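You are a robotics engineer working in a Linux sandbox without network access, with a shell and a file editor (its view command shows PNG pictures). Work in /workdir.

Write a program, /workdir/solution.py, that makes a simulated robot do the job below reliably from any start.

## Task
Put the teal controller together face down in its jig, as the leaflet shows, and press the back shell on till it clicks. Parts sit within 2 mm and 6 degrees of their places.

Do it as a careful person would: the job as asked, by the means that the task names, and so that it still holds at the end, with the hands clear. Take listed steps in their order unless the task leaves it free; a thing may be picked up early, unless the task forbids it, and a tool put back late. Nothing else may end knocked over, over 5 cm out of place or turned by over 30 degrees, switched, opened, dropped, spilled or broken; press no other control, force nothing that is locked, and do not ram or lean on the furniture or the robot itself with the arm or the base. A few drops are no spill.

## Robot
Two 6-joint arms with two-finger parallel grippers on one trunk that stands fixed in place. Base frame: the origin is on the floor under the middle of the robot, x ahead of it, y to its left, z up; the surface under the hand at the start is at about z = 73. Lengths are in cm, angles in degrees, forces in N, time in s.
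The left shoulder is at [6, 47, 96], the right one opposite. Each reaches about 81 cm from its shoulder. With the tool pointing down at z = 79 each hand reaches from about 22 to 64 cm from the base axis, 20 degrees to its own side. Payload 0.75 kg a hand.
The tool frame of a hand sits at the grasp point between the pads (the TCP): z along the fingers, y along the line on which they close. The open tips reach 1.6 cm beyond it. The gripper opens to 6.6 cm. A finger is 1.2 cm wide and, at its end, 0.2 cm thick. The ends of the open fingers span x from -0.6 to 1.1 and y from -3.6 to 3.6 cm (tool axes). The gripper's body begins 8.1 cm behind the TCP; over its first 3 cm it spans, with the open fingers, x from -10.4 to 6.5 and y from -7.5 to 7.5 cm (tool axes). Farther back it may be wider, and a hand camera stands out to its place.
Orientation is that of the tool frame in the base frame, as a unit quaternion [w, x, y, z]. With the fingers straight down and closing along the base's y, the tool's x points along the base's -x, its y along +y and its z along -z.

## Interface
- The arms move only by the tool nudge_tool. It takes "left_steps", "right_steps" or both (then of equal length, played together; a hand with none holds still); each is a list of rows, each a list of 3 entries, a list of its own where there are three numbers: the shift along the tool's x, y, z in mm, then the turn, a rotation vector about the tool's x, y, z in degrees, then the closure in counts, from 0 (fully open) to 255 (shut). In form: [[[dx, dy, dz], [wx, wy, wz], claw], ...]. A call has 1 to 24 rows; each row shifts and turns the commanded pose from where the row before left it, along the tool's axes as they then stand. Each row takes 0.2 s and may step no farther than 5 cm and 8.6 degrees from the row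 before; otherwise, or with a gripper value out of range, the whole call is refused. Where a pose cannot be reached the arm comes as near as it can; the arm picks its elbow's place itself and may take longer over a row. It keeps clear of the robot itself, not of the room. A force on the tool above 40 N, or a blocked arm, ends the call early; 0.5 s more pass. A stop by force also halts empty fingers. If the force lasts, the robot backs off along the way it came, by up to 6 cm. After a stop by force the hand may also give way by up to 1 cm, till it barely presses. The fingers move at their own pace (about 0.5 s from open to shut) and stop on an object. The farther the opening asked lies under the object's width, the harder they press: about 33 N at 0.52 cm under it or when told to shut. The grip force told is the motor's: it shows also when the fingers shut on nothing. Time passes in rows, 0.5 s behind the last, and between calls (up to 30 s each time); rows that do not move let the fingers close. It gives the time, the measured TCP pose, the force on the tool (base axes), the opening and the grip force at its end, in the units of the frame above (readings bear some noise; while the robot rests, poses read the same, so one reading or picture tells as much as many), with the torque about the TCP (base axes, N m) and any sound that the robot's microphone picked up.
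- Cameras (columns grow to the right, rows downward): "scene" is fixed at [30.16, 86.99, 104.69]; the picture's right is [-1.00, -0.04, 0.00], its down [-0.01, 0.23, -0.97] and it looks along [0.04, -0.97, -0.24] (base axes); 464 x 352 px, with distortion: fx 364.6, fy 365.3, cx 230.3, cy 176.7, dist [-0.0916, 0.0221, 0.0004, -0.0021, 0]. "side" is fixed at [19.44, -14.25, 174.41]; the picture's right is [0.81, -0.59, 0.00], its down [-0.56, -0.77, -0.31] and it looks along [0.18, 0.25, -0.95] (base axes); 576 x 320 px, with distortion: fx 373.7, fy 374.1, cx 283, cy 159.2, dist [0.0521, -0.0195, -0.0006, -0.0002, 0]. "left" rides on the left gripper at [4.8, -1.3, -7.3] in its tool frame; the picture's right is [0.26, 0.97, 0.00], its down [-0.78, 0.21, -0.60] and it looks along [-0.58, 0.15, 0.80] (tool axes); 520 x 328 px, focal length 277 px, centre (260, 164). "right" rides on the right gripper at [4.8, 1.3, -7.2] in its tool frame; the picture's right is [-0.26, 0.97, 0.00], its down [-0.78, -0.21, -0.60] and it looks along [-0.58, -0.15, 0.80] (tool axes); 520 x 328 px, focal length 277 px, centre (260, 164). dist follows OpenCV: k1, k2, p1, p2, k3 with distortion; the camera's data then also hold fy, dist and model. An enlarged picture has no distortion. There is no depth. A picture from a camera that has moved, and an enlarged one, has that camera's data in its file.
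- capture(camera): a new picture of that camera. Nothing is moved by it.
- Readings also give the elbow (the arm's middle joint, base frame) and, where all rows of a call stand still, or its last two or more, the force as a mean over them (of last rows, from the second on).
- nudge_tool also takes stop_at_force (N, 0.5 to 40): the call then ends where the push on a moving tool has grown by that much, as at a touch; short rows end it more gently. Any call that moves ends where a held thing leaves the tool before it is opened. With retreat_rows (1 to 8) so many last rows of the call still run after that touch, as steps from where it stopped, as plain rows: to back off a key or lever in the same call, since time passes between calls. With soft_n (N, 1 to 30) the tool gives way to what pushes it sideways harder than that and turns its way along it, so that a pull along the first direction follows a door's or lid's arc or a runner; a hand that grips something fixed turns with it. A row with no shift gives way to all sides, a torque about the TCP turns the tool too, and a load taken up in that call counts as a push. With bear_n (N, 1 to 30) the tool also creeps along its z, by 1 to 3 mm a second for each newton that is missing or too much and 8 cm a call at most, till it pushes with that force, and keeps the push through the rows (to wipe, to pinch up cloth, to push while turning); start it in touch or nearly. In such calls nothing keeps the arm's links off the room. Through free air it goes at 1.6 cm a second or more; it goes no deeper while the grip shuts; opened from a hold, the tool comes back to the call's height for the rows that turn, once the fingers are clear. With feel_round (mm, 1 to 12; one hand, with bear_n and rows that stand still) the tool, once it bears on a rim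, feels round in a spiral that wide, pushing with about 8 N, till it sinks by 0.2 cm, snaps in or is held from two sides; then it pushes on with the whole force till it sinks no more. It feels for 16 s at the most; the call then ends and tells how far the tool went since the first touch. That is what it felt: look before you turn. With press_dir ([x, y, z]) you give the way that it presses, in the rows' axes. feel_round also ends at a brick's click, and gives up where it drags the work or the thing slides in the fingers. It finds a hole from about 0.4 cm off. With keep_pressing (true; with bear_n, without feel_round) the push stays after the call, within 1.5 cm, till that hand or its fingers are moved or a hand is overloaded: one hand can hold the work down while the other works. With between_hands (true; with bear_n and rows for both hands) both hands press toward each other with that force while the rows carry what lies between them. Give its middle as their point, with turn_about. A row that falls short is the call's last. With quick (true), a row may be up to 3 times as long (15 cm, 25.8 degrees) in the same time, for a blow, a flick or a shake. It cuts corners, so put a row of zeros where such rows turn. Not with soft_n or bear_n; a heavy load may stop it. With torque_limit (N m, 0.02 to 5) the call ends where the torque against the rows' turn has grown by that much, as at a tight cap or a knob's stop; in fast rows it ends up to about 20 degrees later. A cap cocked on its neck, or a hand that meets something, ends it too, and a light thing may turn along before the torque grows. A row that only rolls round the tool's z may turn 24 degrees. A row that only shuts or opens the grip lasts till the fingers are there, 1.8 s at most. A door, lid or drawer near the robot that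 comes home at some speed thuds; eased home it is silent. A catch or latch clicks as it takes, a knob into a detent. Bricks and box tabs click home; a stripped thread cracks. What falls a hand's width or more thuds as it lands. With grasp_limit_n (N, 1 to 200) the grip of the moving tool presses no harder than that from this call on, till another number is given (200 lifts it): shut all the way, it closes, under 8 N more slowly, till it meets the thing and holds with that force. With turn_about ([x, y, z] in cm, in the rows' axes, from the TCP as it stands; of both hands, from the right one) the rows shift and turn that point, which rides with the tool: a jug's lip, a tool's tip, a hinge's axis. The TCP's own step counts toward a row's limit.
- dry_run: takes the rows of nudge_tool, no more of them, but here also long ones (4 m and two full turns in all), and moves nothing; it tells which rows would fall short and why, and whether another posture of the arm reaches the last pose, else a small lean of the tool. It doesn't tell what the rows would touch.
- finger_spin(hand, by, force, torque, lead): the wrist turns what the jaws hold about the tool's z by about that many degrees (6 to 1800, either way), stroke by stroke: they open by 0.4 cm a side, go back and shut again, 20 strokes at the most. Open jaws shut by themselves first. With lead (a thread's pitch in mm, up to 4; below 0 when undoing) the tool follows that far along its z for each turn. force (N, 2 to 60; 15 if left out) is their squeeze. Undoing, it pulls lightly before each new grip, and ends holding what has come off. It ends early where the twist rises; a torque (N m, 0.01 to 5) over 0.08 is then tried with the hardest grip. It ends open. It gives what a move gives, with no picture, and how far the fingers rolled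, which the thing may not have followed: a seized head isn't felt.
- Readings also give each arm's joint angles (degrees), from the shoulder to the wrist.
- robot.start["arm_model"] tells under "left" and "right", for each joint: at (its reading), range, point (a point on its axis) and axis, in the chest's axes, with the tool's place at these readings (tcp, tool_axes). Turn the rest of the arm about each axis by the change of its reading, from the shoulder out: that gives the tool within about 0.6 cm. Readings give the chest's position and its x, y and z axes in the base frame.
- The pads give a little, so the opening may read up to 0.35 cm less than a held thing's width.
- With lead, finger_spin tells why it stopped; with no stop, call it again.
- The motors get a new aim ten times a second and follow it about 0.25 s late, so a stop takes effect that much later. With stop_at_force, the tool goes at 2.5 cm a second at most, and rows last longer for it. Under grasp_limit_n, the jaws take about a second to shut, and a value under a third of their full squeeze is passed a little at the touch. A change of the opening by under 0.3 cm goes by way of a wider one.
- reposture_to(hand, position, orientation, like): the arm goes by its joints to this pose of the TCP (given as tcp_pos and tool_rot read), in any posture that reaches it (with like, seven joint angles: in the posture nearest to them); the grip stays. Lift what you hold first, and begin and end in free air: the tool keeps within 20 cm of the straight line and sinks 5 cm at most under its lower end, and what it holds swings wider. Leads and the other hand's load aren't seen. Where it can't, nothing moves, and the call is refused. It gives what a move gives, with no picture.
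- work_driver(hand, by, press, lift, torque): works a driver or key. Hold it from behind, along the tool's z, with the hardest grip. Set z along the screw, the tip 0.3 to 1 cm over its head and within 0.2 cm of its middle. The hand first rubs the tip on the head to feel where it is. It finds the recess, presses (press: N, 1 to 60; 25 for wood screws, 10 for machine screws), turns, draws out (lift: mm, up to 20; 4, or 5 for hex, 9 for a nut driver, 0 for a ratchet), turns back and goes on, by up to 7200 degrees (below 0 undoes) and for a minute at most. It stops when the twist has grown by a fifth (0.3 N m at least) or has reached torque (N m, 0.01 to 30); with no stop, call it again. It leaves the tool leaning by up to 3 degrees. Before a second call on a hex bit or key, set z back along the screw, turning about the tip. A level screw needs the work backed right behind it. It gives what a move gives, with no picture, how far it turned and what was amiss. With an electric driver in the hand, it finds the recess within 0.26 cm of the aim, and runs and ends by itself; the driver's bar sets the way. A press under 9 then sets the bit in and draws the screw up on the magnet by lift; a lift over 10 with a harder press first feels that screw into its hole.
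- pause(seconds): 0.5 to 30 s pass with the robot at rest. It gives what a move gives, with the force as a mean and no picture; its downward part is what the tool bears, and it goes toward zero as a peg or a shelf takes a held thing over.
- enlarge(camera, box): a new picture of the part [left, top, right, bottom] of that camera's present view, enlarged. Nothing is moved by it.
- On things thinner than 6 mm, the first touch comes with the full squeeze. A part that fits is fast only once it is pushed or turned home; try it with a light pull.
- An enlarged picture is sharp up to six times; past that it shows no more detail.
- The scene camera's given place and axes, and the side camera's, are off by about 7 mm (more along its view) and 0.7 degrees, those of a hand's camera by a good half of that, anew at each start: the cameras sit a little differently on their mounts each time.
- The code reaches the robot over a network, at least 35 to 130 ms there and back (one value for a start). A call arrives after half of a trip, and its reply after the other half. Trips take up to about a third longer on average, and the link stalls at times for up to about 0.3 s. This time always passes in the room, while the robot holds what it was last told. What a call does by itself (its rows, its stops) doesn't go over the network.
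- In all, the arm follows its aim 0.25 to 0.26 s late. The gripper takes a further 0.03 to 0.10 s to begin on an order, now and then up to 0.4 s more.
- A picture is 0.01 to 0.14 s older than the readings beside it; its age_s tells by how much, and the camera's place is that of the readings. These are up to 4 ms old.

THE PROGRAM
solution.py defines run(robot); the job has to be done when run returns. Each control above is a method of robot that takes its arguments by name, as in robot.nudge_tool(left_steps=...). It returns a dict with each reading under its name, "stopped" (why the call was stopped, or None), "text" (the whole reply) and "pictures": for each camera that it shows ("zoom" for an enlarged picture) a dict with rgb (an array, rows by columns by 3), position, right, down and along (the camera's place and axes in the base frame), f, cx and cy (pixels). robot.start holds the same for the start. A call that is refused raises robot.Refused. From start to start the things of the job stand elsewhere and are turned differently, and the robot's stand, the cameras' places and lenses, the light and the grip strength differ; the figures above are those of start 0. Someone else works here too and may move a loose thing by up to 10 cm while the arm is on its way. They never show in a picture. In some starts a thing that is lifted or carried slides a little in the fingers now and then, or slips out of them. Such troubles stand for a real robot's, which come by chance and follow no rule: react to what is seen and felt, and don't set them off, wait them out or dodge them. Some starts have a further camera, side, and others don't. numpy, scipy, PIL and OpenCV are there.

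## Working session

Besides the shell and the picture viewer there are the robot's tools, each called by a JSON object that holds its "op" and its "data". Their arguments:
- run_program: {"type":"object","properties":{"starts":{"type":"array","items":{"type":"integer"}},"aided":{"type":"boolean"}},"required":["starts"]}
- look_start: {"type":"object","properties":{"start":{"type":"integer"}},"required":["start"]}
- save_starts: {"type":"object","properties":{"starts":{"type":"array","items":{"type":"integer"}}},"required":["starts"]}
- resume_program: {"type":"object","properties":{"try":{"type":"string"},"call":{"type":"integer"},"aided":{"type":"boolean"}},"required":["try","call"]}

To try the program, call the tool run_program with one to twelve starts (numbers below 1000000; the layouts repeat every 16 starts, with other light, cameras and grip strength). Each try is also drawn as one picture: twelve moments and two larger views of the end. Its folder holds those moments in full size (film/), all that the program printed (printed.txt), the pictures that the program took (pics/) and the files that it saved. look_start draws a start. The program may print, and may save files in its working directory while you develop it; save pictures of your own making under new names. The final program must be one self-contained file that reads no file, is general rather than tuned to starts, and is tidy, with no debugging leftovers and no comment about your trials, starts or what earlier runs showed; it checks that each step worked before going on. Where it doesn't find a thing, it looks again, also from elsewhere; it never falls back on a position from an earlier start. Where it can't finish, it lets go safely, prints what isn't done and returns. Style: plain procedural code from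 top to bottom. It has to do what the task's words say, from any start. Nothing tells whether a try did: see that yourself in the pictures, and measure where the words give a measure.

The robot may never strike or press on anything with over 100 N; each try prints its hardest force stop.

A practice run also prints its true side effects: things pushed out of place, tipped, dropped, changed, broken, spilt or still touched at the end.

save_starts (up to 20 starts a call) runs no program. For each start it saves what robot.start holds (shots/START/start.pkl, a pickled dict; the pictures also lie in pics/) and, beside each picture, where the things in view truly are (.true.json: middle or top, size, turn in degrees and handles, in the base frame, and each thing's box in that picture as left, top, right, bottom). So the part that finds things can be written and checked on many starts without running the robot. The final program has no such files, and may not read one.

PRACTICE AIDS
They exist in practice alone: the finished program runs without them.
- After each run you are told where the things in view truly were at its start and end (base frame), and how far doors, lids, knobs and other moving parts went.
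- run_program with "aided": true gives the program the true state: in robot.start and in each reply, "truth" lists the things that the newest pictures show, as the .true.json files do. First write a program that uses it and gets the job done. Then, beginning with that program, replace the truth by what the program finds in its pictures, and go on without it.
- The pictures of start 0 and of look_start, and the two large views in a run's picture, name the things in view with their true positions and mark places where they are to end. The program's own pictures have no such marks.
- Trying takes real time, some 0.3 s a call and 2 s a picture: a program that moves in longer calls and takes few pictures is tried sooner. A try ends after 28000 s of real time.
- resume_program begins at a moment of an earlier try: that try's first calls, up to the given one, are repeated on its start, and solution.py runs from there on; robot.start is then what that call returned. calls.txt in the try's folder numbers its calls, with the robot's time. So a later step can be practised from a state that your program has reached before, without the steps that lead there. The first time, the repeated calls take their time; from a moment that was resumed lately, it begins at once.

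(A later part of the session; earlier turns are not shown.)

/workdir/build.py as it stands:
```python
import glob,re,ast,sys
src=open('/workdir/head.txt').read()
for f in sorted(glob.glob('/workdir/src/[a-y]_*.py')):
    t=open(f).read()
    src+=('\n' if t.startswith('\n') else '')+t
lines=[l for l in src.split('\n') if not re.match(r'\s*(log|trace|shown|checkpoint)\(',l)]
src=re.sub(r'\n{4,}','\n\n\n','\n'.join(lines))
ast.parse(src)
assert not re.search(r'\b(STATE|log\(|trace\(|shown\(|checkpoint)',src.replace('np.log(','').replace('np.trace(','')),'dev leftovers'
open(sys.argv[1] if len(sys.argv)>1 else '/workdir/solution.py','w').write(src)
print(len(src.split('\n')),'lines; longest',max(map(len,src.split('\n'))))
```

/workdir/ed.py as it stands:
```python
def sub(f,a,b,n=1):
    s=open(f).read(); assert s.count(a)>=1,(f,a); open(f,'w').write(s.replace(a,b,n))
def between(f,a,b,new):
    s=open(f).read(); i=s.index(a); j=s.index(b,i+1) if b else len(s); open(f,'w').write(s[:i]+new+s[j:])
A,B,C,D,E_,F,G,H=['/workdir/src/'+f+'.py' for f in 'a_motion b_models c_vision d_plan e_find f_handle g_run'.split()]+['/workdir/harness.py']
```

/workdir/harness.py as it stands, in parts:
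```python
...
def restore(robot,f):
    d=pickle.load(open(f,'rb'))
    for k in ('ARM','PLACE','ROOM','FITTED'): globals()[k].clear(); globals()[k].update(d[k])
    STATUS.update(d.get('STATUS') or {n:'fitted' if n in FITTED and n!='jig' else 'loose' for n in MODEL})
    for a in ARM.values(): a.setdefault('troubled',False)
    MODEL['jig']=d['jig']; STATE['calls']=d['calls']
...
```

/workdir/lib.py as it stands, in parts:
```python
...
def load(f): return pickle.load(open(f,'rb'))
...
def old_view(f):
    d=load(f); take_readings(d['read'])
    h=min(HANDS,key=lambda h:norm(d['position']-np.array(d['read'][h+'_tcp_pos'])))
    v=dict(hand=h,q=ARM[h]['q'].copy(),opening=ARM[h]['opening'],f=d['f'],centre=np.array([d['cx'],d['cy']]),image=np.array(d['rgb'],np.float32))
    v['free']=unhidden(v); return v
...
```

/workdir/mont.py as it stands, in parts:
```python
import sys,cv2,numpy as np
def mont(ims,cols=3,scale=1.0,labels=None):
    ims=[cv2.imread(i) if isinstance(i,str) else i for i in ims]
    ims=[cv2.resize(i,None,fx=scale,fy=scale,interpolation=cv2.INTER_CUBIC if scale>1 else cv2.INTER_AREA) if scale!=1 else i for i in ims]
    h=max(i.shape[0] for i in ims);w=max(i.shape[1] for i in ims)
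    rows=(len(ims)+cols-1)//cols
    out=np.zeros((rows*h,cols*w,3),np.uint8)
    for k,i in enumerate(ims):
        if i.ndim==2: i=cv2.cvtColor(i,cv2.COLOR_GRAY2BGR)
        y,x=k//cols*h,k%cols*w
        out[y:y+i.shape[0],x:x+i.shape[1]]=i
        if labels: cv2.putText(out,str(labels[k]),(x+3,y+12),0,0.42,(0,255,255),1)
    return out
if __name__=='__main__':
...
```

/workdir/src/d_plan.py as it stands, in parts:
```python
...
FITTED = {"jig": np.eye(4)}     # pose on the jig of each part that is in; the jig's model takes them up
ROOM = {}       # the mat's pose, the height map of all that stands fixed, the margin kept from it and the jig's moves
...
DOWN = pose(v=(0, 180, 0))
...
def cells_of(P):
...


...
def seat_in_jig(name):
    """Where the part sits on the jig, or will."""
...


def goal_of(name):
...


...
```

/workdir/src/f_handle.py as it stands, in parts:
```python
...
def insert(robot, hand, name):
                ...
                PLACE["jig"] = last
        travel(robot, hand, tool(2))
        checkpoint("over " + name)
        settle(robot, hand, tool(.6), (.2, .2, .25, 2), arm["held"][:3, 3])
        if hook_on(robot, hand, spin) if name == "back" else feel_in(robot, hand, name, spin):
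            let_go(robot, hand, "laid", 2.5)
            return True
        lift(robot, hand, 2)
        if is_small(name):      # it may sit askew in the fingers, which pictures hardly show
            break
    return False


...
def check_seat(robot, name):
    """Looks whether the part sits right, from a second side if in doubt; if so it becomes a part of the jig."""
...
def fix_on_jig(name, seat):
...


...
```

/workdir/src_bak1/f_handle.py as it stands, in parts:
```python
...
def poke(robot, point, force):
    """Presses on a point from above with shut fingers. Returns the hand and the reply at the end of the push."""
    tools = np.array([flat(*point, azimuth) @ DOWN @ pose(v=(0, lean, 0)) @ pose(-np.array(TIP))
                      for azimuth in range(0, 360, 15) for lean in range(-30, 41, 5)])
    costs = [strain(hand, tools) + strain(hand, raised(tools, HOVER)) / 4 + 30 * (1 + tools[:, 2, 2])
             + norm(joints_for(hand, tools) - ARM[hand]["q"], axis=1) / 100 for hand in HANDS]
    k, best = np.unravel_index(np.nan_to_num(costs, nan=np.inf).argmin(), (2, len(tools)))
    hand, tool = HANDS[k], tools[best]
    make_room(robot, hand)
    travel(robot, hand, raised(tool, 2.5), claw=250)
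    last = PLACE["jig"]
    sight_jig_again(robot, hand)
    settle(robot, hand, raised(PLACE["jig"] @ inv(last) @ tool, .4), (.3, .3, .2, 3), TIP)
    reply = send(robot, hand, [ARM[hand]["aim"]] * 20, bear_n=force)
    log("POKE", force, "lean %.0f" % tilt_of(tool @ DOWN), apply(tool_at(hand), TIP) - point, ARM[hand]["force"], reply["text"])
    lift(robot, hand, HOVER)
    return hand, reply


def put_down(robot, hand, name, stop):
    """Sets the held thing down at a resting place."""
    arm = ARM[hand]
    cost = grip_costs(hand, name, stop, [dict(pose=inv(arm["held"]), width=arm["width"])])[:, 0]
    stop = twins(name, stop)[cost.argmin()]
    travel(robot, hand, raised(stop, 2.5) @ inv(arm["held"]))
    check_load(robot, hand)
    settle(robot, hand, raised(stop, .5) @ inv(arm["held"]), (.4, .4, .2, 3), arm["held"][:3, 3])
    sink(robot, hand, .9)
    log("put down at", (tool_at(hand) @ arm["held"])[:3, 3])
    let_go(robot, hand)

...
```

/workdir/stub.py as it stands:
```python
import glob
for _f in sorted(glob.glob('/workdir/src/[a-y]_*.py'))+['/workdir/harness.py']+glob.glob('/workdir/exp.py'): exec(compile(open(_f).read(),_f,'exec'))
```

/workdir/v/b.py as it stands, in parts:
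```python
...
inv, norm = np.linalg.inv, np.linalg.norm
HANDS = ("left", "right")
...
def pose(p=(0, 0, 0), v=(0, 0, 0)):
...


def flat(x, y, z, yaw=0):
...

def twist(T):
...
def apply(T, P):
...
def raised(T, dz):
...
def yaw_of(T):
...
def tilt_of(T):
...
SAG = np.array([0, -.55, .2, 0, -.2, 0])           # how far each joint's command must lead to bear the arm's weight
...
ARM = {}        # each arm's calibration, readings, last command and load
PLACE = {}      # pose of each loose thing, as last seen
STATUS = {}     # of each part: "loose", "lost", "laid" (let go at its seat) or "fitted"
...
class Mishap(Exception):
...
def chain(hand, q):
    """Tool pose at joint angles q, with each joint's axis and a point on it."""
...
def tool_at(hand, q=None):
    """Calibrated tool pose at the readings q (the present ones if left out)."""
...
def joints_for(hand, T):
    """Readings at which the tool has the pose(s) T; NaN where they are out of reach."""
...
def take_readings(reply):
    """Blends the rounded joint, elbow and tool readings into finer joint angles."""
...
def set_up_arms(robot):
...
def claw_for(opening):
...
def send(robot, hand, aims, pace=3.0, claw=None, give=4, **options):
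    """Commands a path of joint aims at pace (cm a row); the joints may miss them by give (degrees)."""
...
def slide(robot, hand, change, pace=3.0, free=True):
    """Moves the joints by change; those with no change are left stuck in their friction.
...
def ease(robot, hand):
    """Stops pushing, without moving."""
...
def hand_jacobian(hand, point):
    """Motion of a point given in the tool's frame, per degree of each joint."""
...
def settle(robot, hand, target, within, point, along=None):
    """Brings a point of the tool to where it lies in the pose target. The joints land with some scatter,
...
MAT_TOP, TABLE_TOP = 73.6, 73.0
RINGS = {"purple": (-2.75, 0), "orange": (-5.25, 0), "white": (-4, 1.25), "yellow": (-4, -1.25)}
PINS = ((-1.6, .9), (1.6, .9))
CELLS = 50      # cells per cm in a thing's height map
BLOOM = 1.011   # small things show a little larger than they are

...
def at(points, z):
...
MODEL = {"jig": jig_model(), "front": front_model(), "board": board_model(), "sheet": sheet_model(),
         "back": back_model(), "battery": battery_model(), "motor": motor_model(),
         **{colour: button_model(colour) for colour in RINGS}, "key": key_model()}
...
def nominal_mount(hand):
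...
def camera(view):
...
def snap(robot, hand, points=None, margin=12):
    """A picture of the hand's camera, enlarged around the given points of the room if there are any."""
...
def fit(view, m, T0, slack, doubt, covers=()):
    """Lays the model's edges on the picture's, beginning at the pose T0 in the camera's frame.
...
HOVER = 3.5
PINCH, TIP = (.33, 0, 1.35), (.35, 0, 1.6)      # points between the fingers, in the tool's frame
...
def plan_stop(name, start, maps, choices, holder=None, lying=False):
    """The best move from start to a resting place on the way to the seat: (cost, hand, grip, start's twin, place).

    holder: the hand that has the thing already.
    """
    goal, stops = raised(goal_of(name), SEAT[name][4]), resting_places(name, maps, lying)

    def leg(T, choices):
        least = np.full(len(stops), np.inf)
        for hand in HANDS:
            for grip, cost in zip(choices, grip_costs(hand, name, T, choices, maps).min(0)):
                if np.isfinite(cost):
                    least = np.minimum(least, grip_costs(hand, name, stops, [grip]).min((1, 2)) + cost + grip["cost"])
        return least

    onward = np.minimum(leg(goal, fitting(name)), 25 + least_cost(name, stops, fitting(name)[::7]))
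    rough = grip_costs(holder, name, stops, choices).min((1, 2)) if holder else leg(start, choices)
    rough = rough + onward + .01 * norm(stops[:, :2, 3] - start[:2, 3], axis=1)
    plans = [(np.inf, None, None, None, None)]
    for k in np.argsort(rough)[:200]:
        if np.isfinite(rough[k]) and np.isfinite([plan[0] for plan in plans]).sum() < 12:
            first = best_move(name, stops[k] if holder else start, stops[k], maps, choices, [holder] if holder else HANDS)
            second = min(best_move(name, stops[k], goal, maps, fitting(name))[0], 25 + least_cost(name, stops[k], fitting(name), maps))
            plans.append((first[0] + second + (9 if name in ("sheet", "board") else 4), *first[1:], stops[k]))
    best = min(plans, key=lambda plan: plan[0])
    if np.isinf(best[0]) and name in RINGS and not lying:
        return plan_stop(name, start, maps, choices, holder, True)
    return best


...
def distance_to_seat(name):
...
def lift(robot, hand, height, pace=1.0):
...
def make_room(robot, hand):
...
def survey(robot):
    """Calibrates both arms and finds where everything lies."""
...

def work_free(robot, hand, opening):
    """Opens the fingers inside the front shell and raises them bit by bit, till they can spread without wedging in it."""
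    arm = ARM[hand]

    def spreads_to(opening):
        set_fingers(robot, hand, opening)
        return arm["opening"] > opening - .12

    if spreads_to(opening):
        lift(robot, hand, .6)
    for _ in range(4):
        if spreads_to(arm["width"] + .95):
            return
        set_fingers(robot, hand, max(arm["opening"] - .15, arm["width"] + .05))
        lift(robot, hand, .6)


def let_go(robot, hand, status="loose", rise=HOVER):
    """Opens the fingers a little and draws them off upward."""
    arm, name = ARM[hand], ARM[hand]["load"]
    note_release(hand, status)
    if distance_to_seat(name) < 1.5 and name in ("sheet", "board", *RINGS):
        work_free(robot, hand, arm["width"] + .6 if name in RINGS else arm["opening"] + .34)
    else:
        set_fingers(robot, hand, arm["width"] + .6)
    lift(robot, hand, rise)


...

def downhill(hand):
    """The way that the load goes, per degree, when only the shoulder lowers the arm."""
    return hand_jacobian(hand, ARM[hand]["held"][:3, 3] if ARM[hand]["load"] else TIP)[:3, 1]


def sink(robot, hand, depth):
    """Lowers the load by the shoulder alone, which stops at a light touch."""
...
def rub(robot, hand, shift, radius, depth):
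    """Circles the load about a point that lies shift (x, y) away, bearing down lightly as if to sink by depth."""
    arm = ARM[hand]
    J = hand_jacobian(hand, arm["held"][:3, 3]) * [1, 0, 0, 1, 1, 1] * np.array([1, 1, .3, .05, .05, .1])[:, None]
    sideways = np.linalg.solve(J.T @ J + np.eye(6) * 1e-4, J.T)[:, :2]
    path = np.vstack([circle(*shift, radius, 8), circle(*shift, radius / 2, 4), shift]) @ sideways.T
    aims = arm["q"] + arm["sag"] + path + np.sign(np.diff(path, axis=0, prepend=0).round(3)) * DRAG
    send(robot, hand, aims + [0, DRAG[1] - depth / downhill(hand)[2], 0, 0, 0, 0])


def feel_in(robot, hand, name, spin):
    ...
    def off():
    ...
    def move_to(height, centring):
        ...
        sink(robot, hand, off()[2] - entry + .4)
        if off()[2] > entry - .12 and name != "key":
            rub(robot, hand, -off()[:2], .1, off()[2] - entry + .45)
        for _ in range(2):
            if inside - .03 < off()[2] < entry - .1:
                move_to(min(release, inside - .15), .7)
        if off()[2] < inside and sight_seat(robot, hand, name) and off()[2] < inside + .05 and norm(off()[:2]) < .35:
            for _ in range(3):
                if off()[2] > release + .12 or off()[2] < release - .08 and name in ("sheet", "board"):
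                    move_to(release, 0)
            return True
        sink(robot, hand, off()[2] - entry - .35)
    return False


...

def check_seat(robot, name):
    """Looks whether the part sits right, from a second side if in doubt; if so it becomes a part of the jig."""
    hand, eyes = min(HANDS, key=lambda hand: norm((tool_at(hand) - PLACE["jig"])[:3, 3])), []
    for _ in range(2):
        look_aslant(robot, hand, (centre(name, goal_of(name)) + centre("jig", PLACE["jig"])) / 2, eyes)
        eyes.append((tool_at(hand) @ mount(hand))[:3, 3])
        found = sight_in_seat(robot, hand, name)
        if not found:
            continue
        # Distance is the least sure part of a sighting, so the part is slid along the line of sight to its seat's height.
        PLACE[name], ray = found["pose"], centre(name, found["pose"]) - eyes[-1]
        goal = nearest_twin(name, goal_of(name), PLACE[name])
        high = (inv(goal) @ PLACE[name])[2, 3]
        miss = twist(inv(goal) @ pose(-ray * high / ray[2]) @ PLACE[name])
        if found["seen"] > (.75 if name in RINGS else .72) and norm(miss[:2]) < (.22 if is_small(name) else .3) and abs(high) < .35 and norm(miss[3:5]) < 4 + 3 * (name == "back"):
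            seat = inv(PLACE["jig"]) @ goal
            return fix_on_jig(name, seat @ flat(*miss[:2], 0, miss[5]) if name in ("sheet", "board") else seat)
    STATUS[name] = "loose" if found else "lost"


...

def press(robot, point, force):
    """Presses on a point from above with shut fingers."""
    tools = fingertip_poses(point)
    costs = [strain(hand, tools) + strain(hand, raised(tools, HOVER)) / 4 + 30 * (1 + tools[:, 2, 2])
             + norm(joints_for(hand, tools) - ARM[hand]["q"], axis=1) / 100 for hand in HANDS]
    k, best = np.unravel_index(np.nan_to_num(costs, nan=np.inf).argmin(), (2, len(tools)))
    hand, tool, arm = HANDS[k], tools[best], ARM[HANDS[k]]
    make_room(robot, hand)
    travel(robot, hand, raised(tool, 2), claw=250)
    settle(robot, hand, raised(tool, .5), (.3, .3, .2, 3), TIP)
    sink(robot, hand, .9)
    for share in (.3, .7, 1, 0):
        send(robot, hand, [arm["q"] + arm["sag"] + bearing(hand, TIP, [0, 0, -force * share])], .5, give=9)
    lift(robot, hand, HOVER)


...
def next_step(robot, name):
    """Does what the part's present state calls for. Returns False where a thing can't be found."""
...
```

```bash
cd /workdir; rm -rf src_bak8; cp -r src src_bak8; cat > t53.py <<'E'
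# rebuild the program's state of a built run from its saved pictures
from lib import *
from PIL import Image
run='runs/051_start171'; st=load('shots/171/start.pkl')
fs=sorted(f for f in glob.glob(run+'/pics/*.png') if '/000_' not in f)
def pic(f): return dict(json.load(open(f[:-3]+'json')),rgb=np.array(Image.open(f).convert('RGB')))
class R:
    start=st; k=0
    def nxt(s):
        f=fs[s.k]; s.k+=1; p=pic(f); return {'pictures':{'zoom':p,'left':p,'right':p}}
    def capture(s,**k): return s.nxt()
    def enlarge(s,**k): return s.nxt()
r=R(); set_up_arms(r)
for h in HANDS:
    p=st['pictures'][h]; T=pose(p['position']); T[:3,:3]=np.c_[p['right'],p['down'],p['along']]; T=T@inv(nominal_mount(h))
    ARM[h]['shifts']=[T[:3,3]-chain(h,ARM[h]['q'])[0][:3,3]]; ARM[h]['fresh']=False; print(ARM[h]['shifts'])
def travel(*a,**k): pass
print(survey(r),r.k,fs[r.k-1])
for h in HANDS: print(h,ARM[h]['cal'])
for n,T in PLACE.items(): print(n,T[:3,3],yaw_of(T))
PLACE['jig']=flat(54.3,-7.7,73.6,-95)
for n in ('front','key',*RINGS): fix_on_jig(n,seat_in_jig(n) @ flat(0,0,0,0))
r.k=fs.index(run+'/pics/581_zoom.png'); ARM['right']['opening']=6.6
v=snap(r,'right'); T,seen,share,_=fit(v,MODEL['jig'],inv(camera(v))@PLACE['jig'],[.6,.6,.4,1,1,2],.4); print(twist(inv(PLACE['jig'])@camera(v)@T),seen,share)
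PLACE['jig']=camera(v)@T
ROOM['home']=ROOM['left at']=PLACE['jig']; ROOM['slides']=6
np.maximum.at(ROOM["ground"], cells_of(apply(PLACE['sheet'], MODEL['sheet']["skin"] * [1, .6, 0])), MAT_TOP + .9)
PLACE['sheet']=raised(goal_of('sheet'),.5); STATUS['sheet']='laid'
pickle.dump(dict(ARM=ARM,STATUS=STATUS,PLACE=PLACE,ROOM=ROOM,FITTED=FITTED,jig=MODEL['jig'],calls=565,label='x'),open(run+'/cp565.pkl','wb'))
def log(*a): print(*a)
def shown(v,m,T,t): print(t)
STATE=dict(truth={})
def look_aslant(*a): pass
r.k=fs.index(run+'/pics/617_zoom.png')
ARM['right']['q']=joints_for('right',flat(58,-14,85,0)@DOWN)
check_seat(r,'sheet'); print(STATUS['sheet'],PLACE['sheet'][:3,3],tilt_of(PLACE['sheet']))
E
python3 t53.py
```

```text
[array([ 0.16, -0.08, -0.01])]
[array([ 0.08, -0.01,  0.  ])]
Traceback (most recent call last):
  File "/workdir/t53.py", line 18, in <module>
    print(survey(r),r.k,fs[r.k-1])
          ~~~~~~^^^
  File "/workdir/src/e_find.py", line 185, in survey
    views += stations(robot, hand)
  File "/workdir/src/e_find.py", line 99, in stations
    make_room(robot, hand)
    ~~~~~~~~~^^^^^^^^^^^^^
  File "/workdir/src/d_plan.py", line 364, in make_room
    park(robot, HANDS[hand == "left"])
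    ~~~~^^^^^^^^^^^^^^^^^^^^^^^^^^^^^^
  File "/workdir/src/d_plan.py", line 360, in park
    travel(robot, hand, spot)
    ~~~~~~^^^^^^^^^^^^^^^^^^^
  File "/workdir/src/d_plan.py", line 349, in travel
    follow(robot, hand, max(ways, key=lambda way: way[0])[1], 3.0, claw)
    ~~~~~~^^^^^^^^^^^^^^^^^^^^^^^^^^^^^^^^^^^^^^^^^^^^^^^^^^^^^^^^^^^^^^
  File "/workdir/src/d_plan.py", line 303, in follow
    send(robot, hand, aims, pace, claw)
    ~~~~^^^^^^^^^^^^^^^^^^^^^^^^^^^^^^^
  File "/workdir/src/a_motion.py", line 194, in send
    reply = robot.nudge_tool(**{hand + "_steps": rows}, **options)
            ^^^^^^^^^^^^^^^^
AttributeError: 'R' object has no attribute 'nudge_tool'
```

```bash
cd /workdir; python3 - <<'E'
s=open('t53.py').read()
s=s.replace("from lib import *","from lib import *\nimport lib")
s=s.replace("def travel(*a,**k): pass","lib.travel=lambda *a,**k: None")
s=s.replace("def log(*a): print(*a)\ndef shown(v,m,T,t): print(t)\nSTATE=dict(truth={})\ndef look_aslant(*a): pass","lib.log=print; lib.shown=lambda v,m,T,t: print(t); lib.STATE=dict(truth={}); lib.look_aslant=lambda *a: None")
open('t53.py','w').write(s)
E
python3 t53.py
```

```text
[array([ 0.16, -0.08, -0.01])]
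[array([ 0.08, -0.01,  0.  ])]
True 26 runs/051_start171/pics/091_zoom.png
left [ 1.25 -0.29 -0.65 -1.81 -0.18 -3.79 -0.11  0.16 -0.03  0.46  0.38 -0.07 -0.13  0.23  0.39  0.17 -0.15  0.08]
right [-0.55 -0.69 -0.32  0.31  2.8   1.96  0.12 -0.03  0.19 -0.73  0.64 -0.03 -0.07 -0.34 -0.58 -0.11 -0.29  0.09]
jig [56.74 -6.38 73.6 ] -90.6066925849278
front [54.8 23.2 73.6] 102.85714285714286
board [ 62.2 -26.   74.5] -94.73684210526318
sheet [45.2 -4.2 74.5] -94.99999999999999
back [ 44.8 -28.8  73.6] -175.7142857142857
battery [ 38.  -17.   73.6] -45.00000000000001
motor [ 44.2 -35.8  73.6] 45.0
purple [40.4 -7.  73.6] -90.0
orange [39.4 20.4 73.6] -90.0
white [44.4 24.2 73.6] -90.0
yellow [ 66.8 -13.4  73.6] -90.0
key [45.4  5.4 73.6] -75.0
[ 0.41 -0.19  0.09 -0.26 -0.06 -0.76] 0.8331634099829379 0.8605108055009824
Traceback (most recent call last):
  File "/workdir/t53.py", line 34, in <module>
    check_seat(r,'sheet'); print(STATUS['sheet'],PLACE['sheet'][:3,3],tilt_of(PLACE['sheet']))
    ~~~~~~~~~~^^^^^^^^^^^
  File "/workdir/src/f_handle.py", line 380, in check_seat
    found = sight_in_seat(robot, hand, name)
  File "/workdir/src/f_handle.py", line 360, in sight_in_seat
    T, seen, share = max((fit(view, own, inv(camera(view)) @ PLACE["jig"] @ pose(shift), [.4, .4, .3, 1, 1, 2], .3)[:3]
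                     ~~~^^^^^^^^^^^^^^^^^^^^^^^^^^^^^^^^^^^^^^^^^^^^^^^^^^^^^^^^^^^^^^^^^^^^^^^^^^^^^^^^^^^^^^^^^^^^^^^
                          for shift in at(np.r_[[[0, 0]], circle(0, 0, .4, 6)], 0)), key=lambda f: f[1])
                          ^^^^^^^^^^^^^^^^^^^^^^^^^^^^^^^^^^^^^^^^^^^^^^^^^^^^^^^^^^^^^^^^^^^^^^^^^^^^^^
  File "/workdir/src/f_handle.py", line 360, in <genexpr>
    T, seen, share = max((fit(view, own, inv(camera(view)) @ PLACE["jig"] @ pose(shift), [.4, .4, .3, 1, 1, 2], .3)[:3]
                          ~~~^^^^^^^^^^^^^^^^^^^^^^^^^^^^^^^^^^^^^^^^^^^^^^^^^^^^^^^^^^^^^^^^^^^^^^^^^^^^^^^^^^^^^^
  File "/workdir/src/c_vision.py", line 167, in fit
    P, way = edge_points(m, inv(T)[:3, 3], max(3.5 / scale, norm(np.diff(m["edges"], axis=1), axis=2).sum() / 700))
             ~~~~~~~~~~~^^^^^^^^^^^^^^^^^^^^^^^^^^^^^^^^^^^^^^^^^^^^^^^^^^^^^^^^^^^^^^^^^^^^^^^^^^^^^^^^^^^^^^^^^^^
  File "/workdir/src/c_vision.py", line 121, in edge_points
    along = np.arange(step / 2, length.sum(), step)
ValueError: arange: cannot compute length
```

```bash
cd /workdir; python3 - <<'E'
s=open('t53.py').read()
s=s.replace("ARM['right']['q']=joints_for('right',flat(58,-14,85,0)@DOWN)","snap(r,'right'); r.k-=1; ARM['left']['q']=joints_for('left',flat(28,40,100)@DOWN)")
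open('t53.py','w').write(s)
E
python3 t53.py | tail -8
python3 - <<'E'
from ed import *
sub(F,'''def work_free(robot, hand, opening):''','''def inch_up(robot, hand, height):
    """Raises the hand a little, leading its joints farther and farther till they have come along."""
    arm, goal = ARM[hand], raised(tool_at(hand), height)
    q = joints_for(hand, goal)
    slide(robot, hand, q - arm["q"], .5, free=False)
    for _ in range(4):
        if tool_at(hand)[2, 3] < goal[2, 3] - .08:
            send(robot, hand, [arm["aim"] + q - arm["q"]], .5)
    log("INCHED", "%.2f" % height, (tool_at(hand) - goal)[:3, 3])


def work_free(robot, hand, opening):''',1)
sub(F,'''        lift(robot, hand, .6)
    for _ in range(4):''','''        inch_up(robot, hand, .5)
    for _ in range(4):''',1)
sub(F,'''arm["width"] + .05))
        lift(robot, hand, .6)''','''arm["width"] + .05))
        inch_up(robot, hand, .5)''',1)
sub(F,'''                if off()[2] > release + .12 or off()[2] < release - .08 and name in ("sheet", "board"):
                    move_to(release, 0)
''','''                if off()[2] > release + .12:
                    move_to(release, 0)
            if off()[2] < release - .08 and name in ON_PINS:        # the fingertips need room to open above the rim
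                inch_up(robot, hand, release - off()[2])
''',1)
sub(F,'''def downhill(hand):
    """The way that the load goes, per degree, when only the shoulder lowers the arm."""
    return hand_jacobian(hand, ARM[hand]["held"][:3, 3] if ARM[hand]["load"] else TIP)[:3, 1]
''','''def working_point(hand):
    return ARM[hand]["held"][:3, 3] if ARM[hand]["load"] else TIP


def downhill(hand):
    """The way that the load or the fingertips go, per degree, when only the shoulder lowers the arm."""
    return hand_jacobian(hand, working_point(hand))[:3, 1]
''',1)
sub(F,'''    """Circles the load about a point''','''    """Circles the load or the fingertips about a point''',1)
sub(F,'''hand_jacobian(hand, arm["held"][:3, 3]) * [1, 0''','''hand_jacobian(hand, working_point(hand)) * [1, 0''',1)
sub(F,'''def press(robot, point, force):
    """Presses on a point from above with shut fingers."""''','''def touch(robot, point, height):
    """Lowers shut fingers onto a point from a height above it. Returns the hand."""''',1)
sub(F,'''    hand, tool, arm = HANDS[k], tools[best], ARM[HANDS[k]]
    make_room(robot, hand)
    travel(robot, hand, raised(tool, 2), claw=250)
    settle(robot, hand, raised(tool, .5), (.3, .3, .2, 3), TIP)
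    sink(robot, hand, .9)
''','''    hand, tool = HANDS[k], tools[best]
    make_room(robot, hand)
    travel(robot, hand, raised(tool, height + 1.5), claw=250)
    settle(robot, hand, raised(tool, height), (.3, .3, .2, 3), TIP)
    sink(robot, hand, height + .4)
    return hand


def rub_down(robot, name):
    """Rubs on a part that lies on the pins, till it and the front shell under it have settled into their seats."""
    hand = touch(robot, apply(goal_of(name), [0, -.4, .2]), 1)
    log("TOUCHED", apply(inv(goal_of(name)) @ tool_at(hand), TIP), ARM[hand]["force"])
    rub(robot, hand, np.zeros(2), .5, .7)
    log("RUBBED", apply(inv(goal_of(name)) @ tool_at(hand), TIP), ARM[hand]["force"])
    ease(robot, hand)
    lift(robot, hand, HOVER)


def press(robot, point, force):
    """Presses on a point from above with shut fingers."""
    hand = touch(robot, point, .5)
    arm = ARM[hand]
''',1)
sub(G,'''        check_seat(robot, name)
''','''        check_seat(robot, name)
        for _ in range(2):
            if name in ON_PINS and name not in FITTED and distance_to_seat(name) < 1:
                rub_down(robot, name)
                check_seat(robot, name)
''',1)
import glob
for f in glob.glob('src/*.py'):
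    s=open(f).read()
    s=s.replace('in ("sheet", "board", *RINGS)','in (*ON_PINS, *RINGS)').replace('in ("sheet", "board")','in ON_PINS')
    s=s.replace('PINS = ((-1.6, .9), (1.6, .9))\n','PINS = ((-1.6, .9), (1.6, .9))\nON_PINS = ("sheet", "board")\n')
    open(f,'w').write(s)
E
cat > exp.py <<'E'
def experiment(robot):
    restore(robot,'/workdir/runs/051_start171/cp565.pkl')
    take_readings(robot.start)
    for h,a in ARM.items():
        a.update(aim=a['q']+SAG,sag=SAG,claw=claw_for(a['opening'])); a['sent']=chain(h,a['aim'])[0]
    for h in HANDS: lift(robot,h,2)
    def tr(): log('TRUTH',{k:(t['centre'],t['yaw'],t['tilt']) for k,t in STATE['truth'].items() if k in('jig','front','sheet')})
    _cs=check_seat
    def cs(robot,name): _cs(robot,name); tr()
    globals()['check_seat']=cs
    next_step(robot,'sheet')
    log('RESULT',STATUS['sheet'])
E
cp stub.py solution.py; python3 build.py v/b.py; grep -n ON_PINS src/*.py | wc -l
```

```text
yellow [ 66.8 -13.4  73.6] -90.0
key [45.4  5.4 73.6] -75.0
[ 0.41 -0.19  0.09 -0.26 -0.06 -0.76] 0.8331634099829379 0.8605108055009824
under [-0.05 -0.04 -0.12  0.17  0.14 -0.05] seen 0.74 share 0.94
SEATED sheet [-0.13 -0.06 -0.    4.82 -0.8   1.51] 0.21 None None
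under [ 0.08  0.1   0.05  1.29 -0.29  0.77] seen 0.73 share 0.87
SEATED sheet [-0.22 -0.13  0.01  5.2  -1.57  2.07] 0.42 None None
loose [54.17 -8.12 75.96] 6.653939660299608
2144 lines; longest 148
10
```

{"op": "resume_program", "data": {"try": "051_start171", "call": 565, "aided": true}}

```text
start 171: the program ran to its end; ended at 896 s after 18 calls; force stops 0; side effects: none; picture: runs/053_start171/film.png
truly, at the start (base frame, cm): controller jig middle [57.0, -6.0, 74.5], turned -90.0 degrees; front shell middle [54.9, 23.4, 74.5], turned 102.0 degrees; orange pad button middle [39.4, 20.6, 74.2], turned -97.0 degrees; white pad button middle [44.3, 24.3, 74.2], turned 74.0 degrees; purple pad button middle [40.7, -6.8, 74.2], turned 171.0 degrees; yellow pad button middle [66.9, -12.8, 74.2], turned 106.0 degrees; direction key middle [45.6, 5.5, 74.2], turned 6.0 degrees; rubber key sheet middle [45.5, -4.0, 74.7], turned -94.0 degrees; main board middle [62.5, -25.5, 74.8], turned -97.0 degrees; pouch battery middle [38.5, -16.8, 74.0], turned -49.0 degrees; vibration motor middle [44.7, -35.4, 74.1], turned 46.0 degrees; back shell middle [44.9, -28.5, 74.5], turned -177.0 degrees; project mat middle [53.0, -6.0, 73.7], turned -90.0 degrees
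truly, at the end (base frame, cm): controller jig middle [54.3, -7.7, 74.5], turned -95.0 degrees; front shell middle [54.4, -7.7, 75.6], turned -95.0 degrees; orange pad button middle [54.9, -2.5, 74.9], turned -50.0 degrees; white pad button middle [56.0, -3.9, 74.9], turned -42.0 degrees; purple pad button middle [54.6, -5.0, 74.9], turned 86.0 degrees; yellow pad button middle [53.5, -3.6, 74.9], turned 105.0 degrees; direction key middle [54.0, -11.7, 74.9], turned -5.0 degrees; rubber key sheet middle [54.5, -7.7, 75.8], turned -96.0 degrees; main board middle [62.5, -25.5, 74.8], turned -97.0 degrees; pouch battery middle [38.5, -16.8, 74.0], turned -49.0 degrees; vibration motor middle [44.7, -35.4, 74.1], turned 46.0 degrees; back shell middle [44.9, -28.5, 74.5], turned -177.0 degrees; project mat middle [53.0, -6.0, 73.7], turned -90.0 degrees; controller leaflet middle [81.8, -7.6, 86.3], turned -91.0 degrees
```

```bash
cd /workdir; cut -c1-230 runs/053_start171/log.txt
```

```text
 870.6 c565 DEVIATE left aim [42.7  15.59 81.81 -0.01 83.48 42.43] q [ 16.16 -24.36 125.28   2.59  78.63  21.44] []
 870.6 c565 DEVIATE right aim [52.08 16.68 72.06 -0.06 92.07 51.82] q [ 24.02  47.65  65.25  40.99  51.49 146.74] []
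 874.8 c569 see#1 under [-0.01 -0.09 -0.15  0.51  0.06 -0.08] seen 0.74 share 0.94
 874.8 c570 see#2 sheet r r0.4 q 0.93 seen 0.84 paint 1.00 share 0.98 next 0.93 [54.08 -8.03 75.66] yaw -94.3 tilt 4.8 err [-0.44 -0.33] yaw -1.3 tilt(true) 7 z 0.26 0.3s
 874.8 c570 SEATED sheet [-0.16 -0.01  0.    4.5  -0.66  1.55] 0.21 [75.4, 76.8] 7
 879.6 c572 see#3 under [ 0.07  0.17  0.11  1.3  -0.47  0.66] seen 0.73 share 0.88
 879.6 c573 see#4 sheet r r0.4 q 0.95 seen 0.86 paint 1.00 share 0.98 next 0.95 [54.19 -8.15 75.97] yaw -93.3 tilt 7.0 err [-0.33 -0.44] yaw -0.3 tilt(true) 7 z 0.57 0.3s
 879.6 c573 SEATED sheet [ 0.16  0.36 -0.01  5.13 -1.53  1.98] 0.41 [75.4, 76.8] 7
 879.6 c573 TRUTH {'jig': ([54.3, -7.7, 74.5], -95.0, 0), 'front': ([54.5, -7.7, 76.0], -92.0, 7), 'sheet': ([54.5, -7.7, 76.1], -93.0, 7)}
 885.7 c576 settled 2 [-0.16 -0.17  0.19  0.07 -0.01  0.05]
 887.3 c577 TOUCHED [ 0.15 -0.48  0.68] [-9.8 -8.3 11.1]
 890.5 c578 RUBBED [ 0.09 -0.51  0.42] [ 2.8  0.2 11.3]
 895.9 c582 see#5 under [-0.03 -0.14  0.01 -1.54  0.61 -0.55] seen 0.83 share 0.90
 895.9 c583 see#6 sheet r r0.4 q 0.96 seen 0.87 paint 1.00 share 0.98 next 0.96 [54.07 -8.1  75.62] yaw -96.2 tilt 0.4 err [-0.43 -0.41] yaw -0.2 tilt(true) 0 z 0.12 0.3s
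 895.9 c583 SEATED sheet [-0.    0.08  0.    0.33 -0.02 -0.46] 0.04 [75.5, 76.0] 0
 895.9 c583 TRUTH {'jig': ([54.3, -7.7, 74.5], -95.0, 0), 'front': ([54.4, -7.7, 75.6], -95.0, 0), 'sheet': ([54.5, -7.7, 75.8], -96.0, 0)}
 895.9 c583 RESULT fitted
 895.9 c583 END
```

```bash
cd /workdir && rm -f exp.py && python3 build.py && cp solution.py built_v3.py && wc -l solution.py && python3 -c "import ast;ast.parse(open('solution.py').read())" && diff built_v2.py built_v3.py
```

```text
2144 lines; longest 148
2143 solution.py
316a317
> ON_PINS = ("sheet", "board")
1059c1060
<             plans.append((first[0] + second + (9 if name in ("sheet", "board") else 4), *first[1:], stops[k]))
---
>             plans.append((first[0] + second + (9 if name in ON_PINS else 4), *first[1:], stops[k]))
1413c1414
<         SPOTS.append([T, MAT_TOP + .9 * (name in ("sheet", "board")), name])
---
>         SPOTS.append([T, MAT_TOP + .9 * (name in ON_PINS), name])
1438c1439
<         guess = flat(*middle[:2], MAT_TOP + .9 * (name in ("sheet", "board")), -90)
---
>         guess = flat(*middle[:2], MAT_TOP + .9 * (name in ON_PINS), -90)
1588c1589
<     if name in ("sheet", "board") and clearance(tool(), finger_points(grip["width"]), ROOM["ground"]) < .1:
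---
>     if name in ON_PINS and clearance(tool(), finger_points(grip["width"]), ROOM["ground"]) < .1:
1622a1624,1633
> def inch_up(robot, hand, height):
>     """Raises the hand a little, leading its joints farther and farther till they have come along."""
>     arm, goal = ARM[hand], raised(tool_at(hand), height)
>     q = joints_for(hand, goal)
>     slide(robot, hand, q - arm["q"], .5, free=False)
>     for _ in range(4):
>         if tool_at(hand)[2, 3] < goal[2, 3] - .08:
>             send(robot, hand, [arm["aim"] + q - arm["q"]], .5)
> 
> 
1632c1643
<         lift(robot, hand, .6)
---
>         inch_up(robot, hand, .5)
1637c1648
<         lift(robot, hand, .6)
---
>         inch_up(robot, hand, .5)
1644c1655
<     if distance_to_seat(name) < 1.5 and name in ("sheet", "board", *RINGS):
---
>     if distance_to_seat(name) < 1.5 and name in (*ON_PINS, *RINGS):
1664c1675
<     if name in ("sheet", "board") and abs(PLACE[name][2, 3] - MAT_TOP - .9) < .35 and distance_to_seat(name) > 8:
---
>     if name in ON_PINS and abs(PLACE[name][2, 3] - MAT_TOP - .9) < .35 and distance_to_seat(name) > 8:
1770a1782,1785
> def working_point(hand):
>     return ARM[hand]["held"][:3, 3] if ARM[hand]["load"] else TIP
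> 
> 
1772,1773c1787,1788
<     """The way that the load goes, per degree, when only the shoulder lowers the arm."""
<     return hand_jacobian(hand, ARM[hand]["held"][:3, 3] if ARM[hand]["load"] else TIP)[:3, 1]
---
>     """The way that the load or the fingertips go, per degree, when only the shoulder lowers the arm."""
>     return hand_jacobian(hand, working_point(hand))[:3, 1]
1782c1797
<     """Circles the load about a point that lies shift (x, y) away, bearing down lightly as if to sink by depth."""
---
>     """Circles the load or the fingertips about a point that lies shift (x, y) away, bearing down lightly as if to sink by depth."""
1784c1799
<     J = hand_jacobian(hand, arm["held"][:3, 3]) * [1, 0, 0, 1, 1, 1] * np.array([1, 1, .3, .05, .05, .1])[:, None]
---
>     J = hand_jacobian(hand, working_point(hand)) * [1, 0, 0, 1, 1, 1] * np.array([1, 1, .3, .05, .05, .1])[:, None]
1817c1832
<                 if off()[2] > release + .12 or off()[2] < release - .08 and name in ("sheet", "board"):
---
>                 if off()[2] > release + .12:
1818a1834,1835
>             if off()[2] < release - .08 and name in ON_PINS:        # the fingertips need room to open above the rim
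>                 inch_up(robot, hand, release - off()[2])
1920c1937
<             return fix_on_jig(name, seat @ flat(*miss[:2], 0, miss[5]) if name in ("sheet", "board") else seat)
---
>             return fix_on_jig(name, seat @ flat(*miss[:2], 0, miss[5]) if name in ON_PINS else seat)
1937,1938c1954,1955
< def press(robot, point, force):
<     """Presses on a point from above with shut fingers."""
---
> def touch(robot, point, height):
>     """Lowers shut fingers onto a point from a height above it. Returns the hand."""
1943c1960
<     hand, tool, arm = HANDS[k], tools[best], ARM[HANDS[k]]
---
>     hand, tool = HANDS[k], tools[best]
1945,1947c1962,1979
<     travel(robot, hand, raised(tool, 2), claw=250)
<     settle(robot, hand, raised(tool, .5), (.3, .3, .2, 3), TIP)
<     sink(robot, hand, .9)
---
>     travel(robot, hand, raised(tool, height + 1.5), claw=250)
>     settle(robot, hand, raised(tool, height), (.3, .3, .2, 3), TIP)
>     sink(robot, hand, height + .4)
>     return hand
> 
> 
> def rub_down(robot, name):
>     """Rubs on a part that lies on the pins, till it and the front shell under it have settled into their seats."""
>     hand = touch(robot, apply(goal_of(name), [0, -.4, .2]), 1)
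>     rub(robot, hand, np.zeros(2), .5, .7)
>     ease(robot, hand)
>     lift(robot, hand, HOVER)
> 
> 
> def press(robot, point, force):
>     """Presses on a point from above with shut fingers."""
>     hand = touch(robot, point, .5)
>     arm = ARM[hand]
2016a2049,2052
>         for _ in range(2):
>             if name in ON_PINS and name not in FITTED and distance_to_seat(name) < 1:
>                 rub_down(robot, name)
>                 check_seat(robot, name)
```

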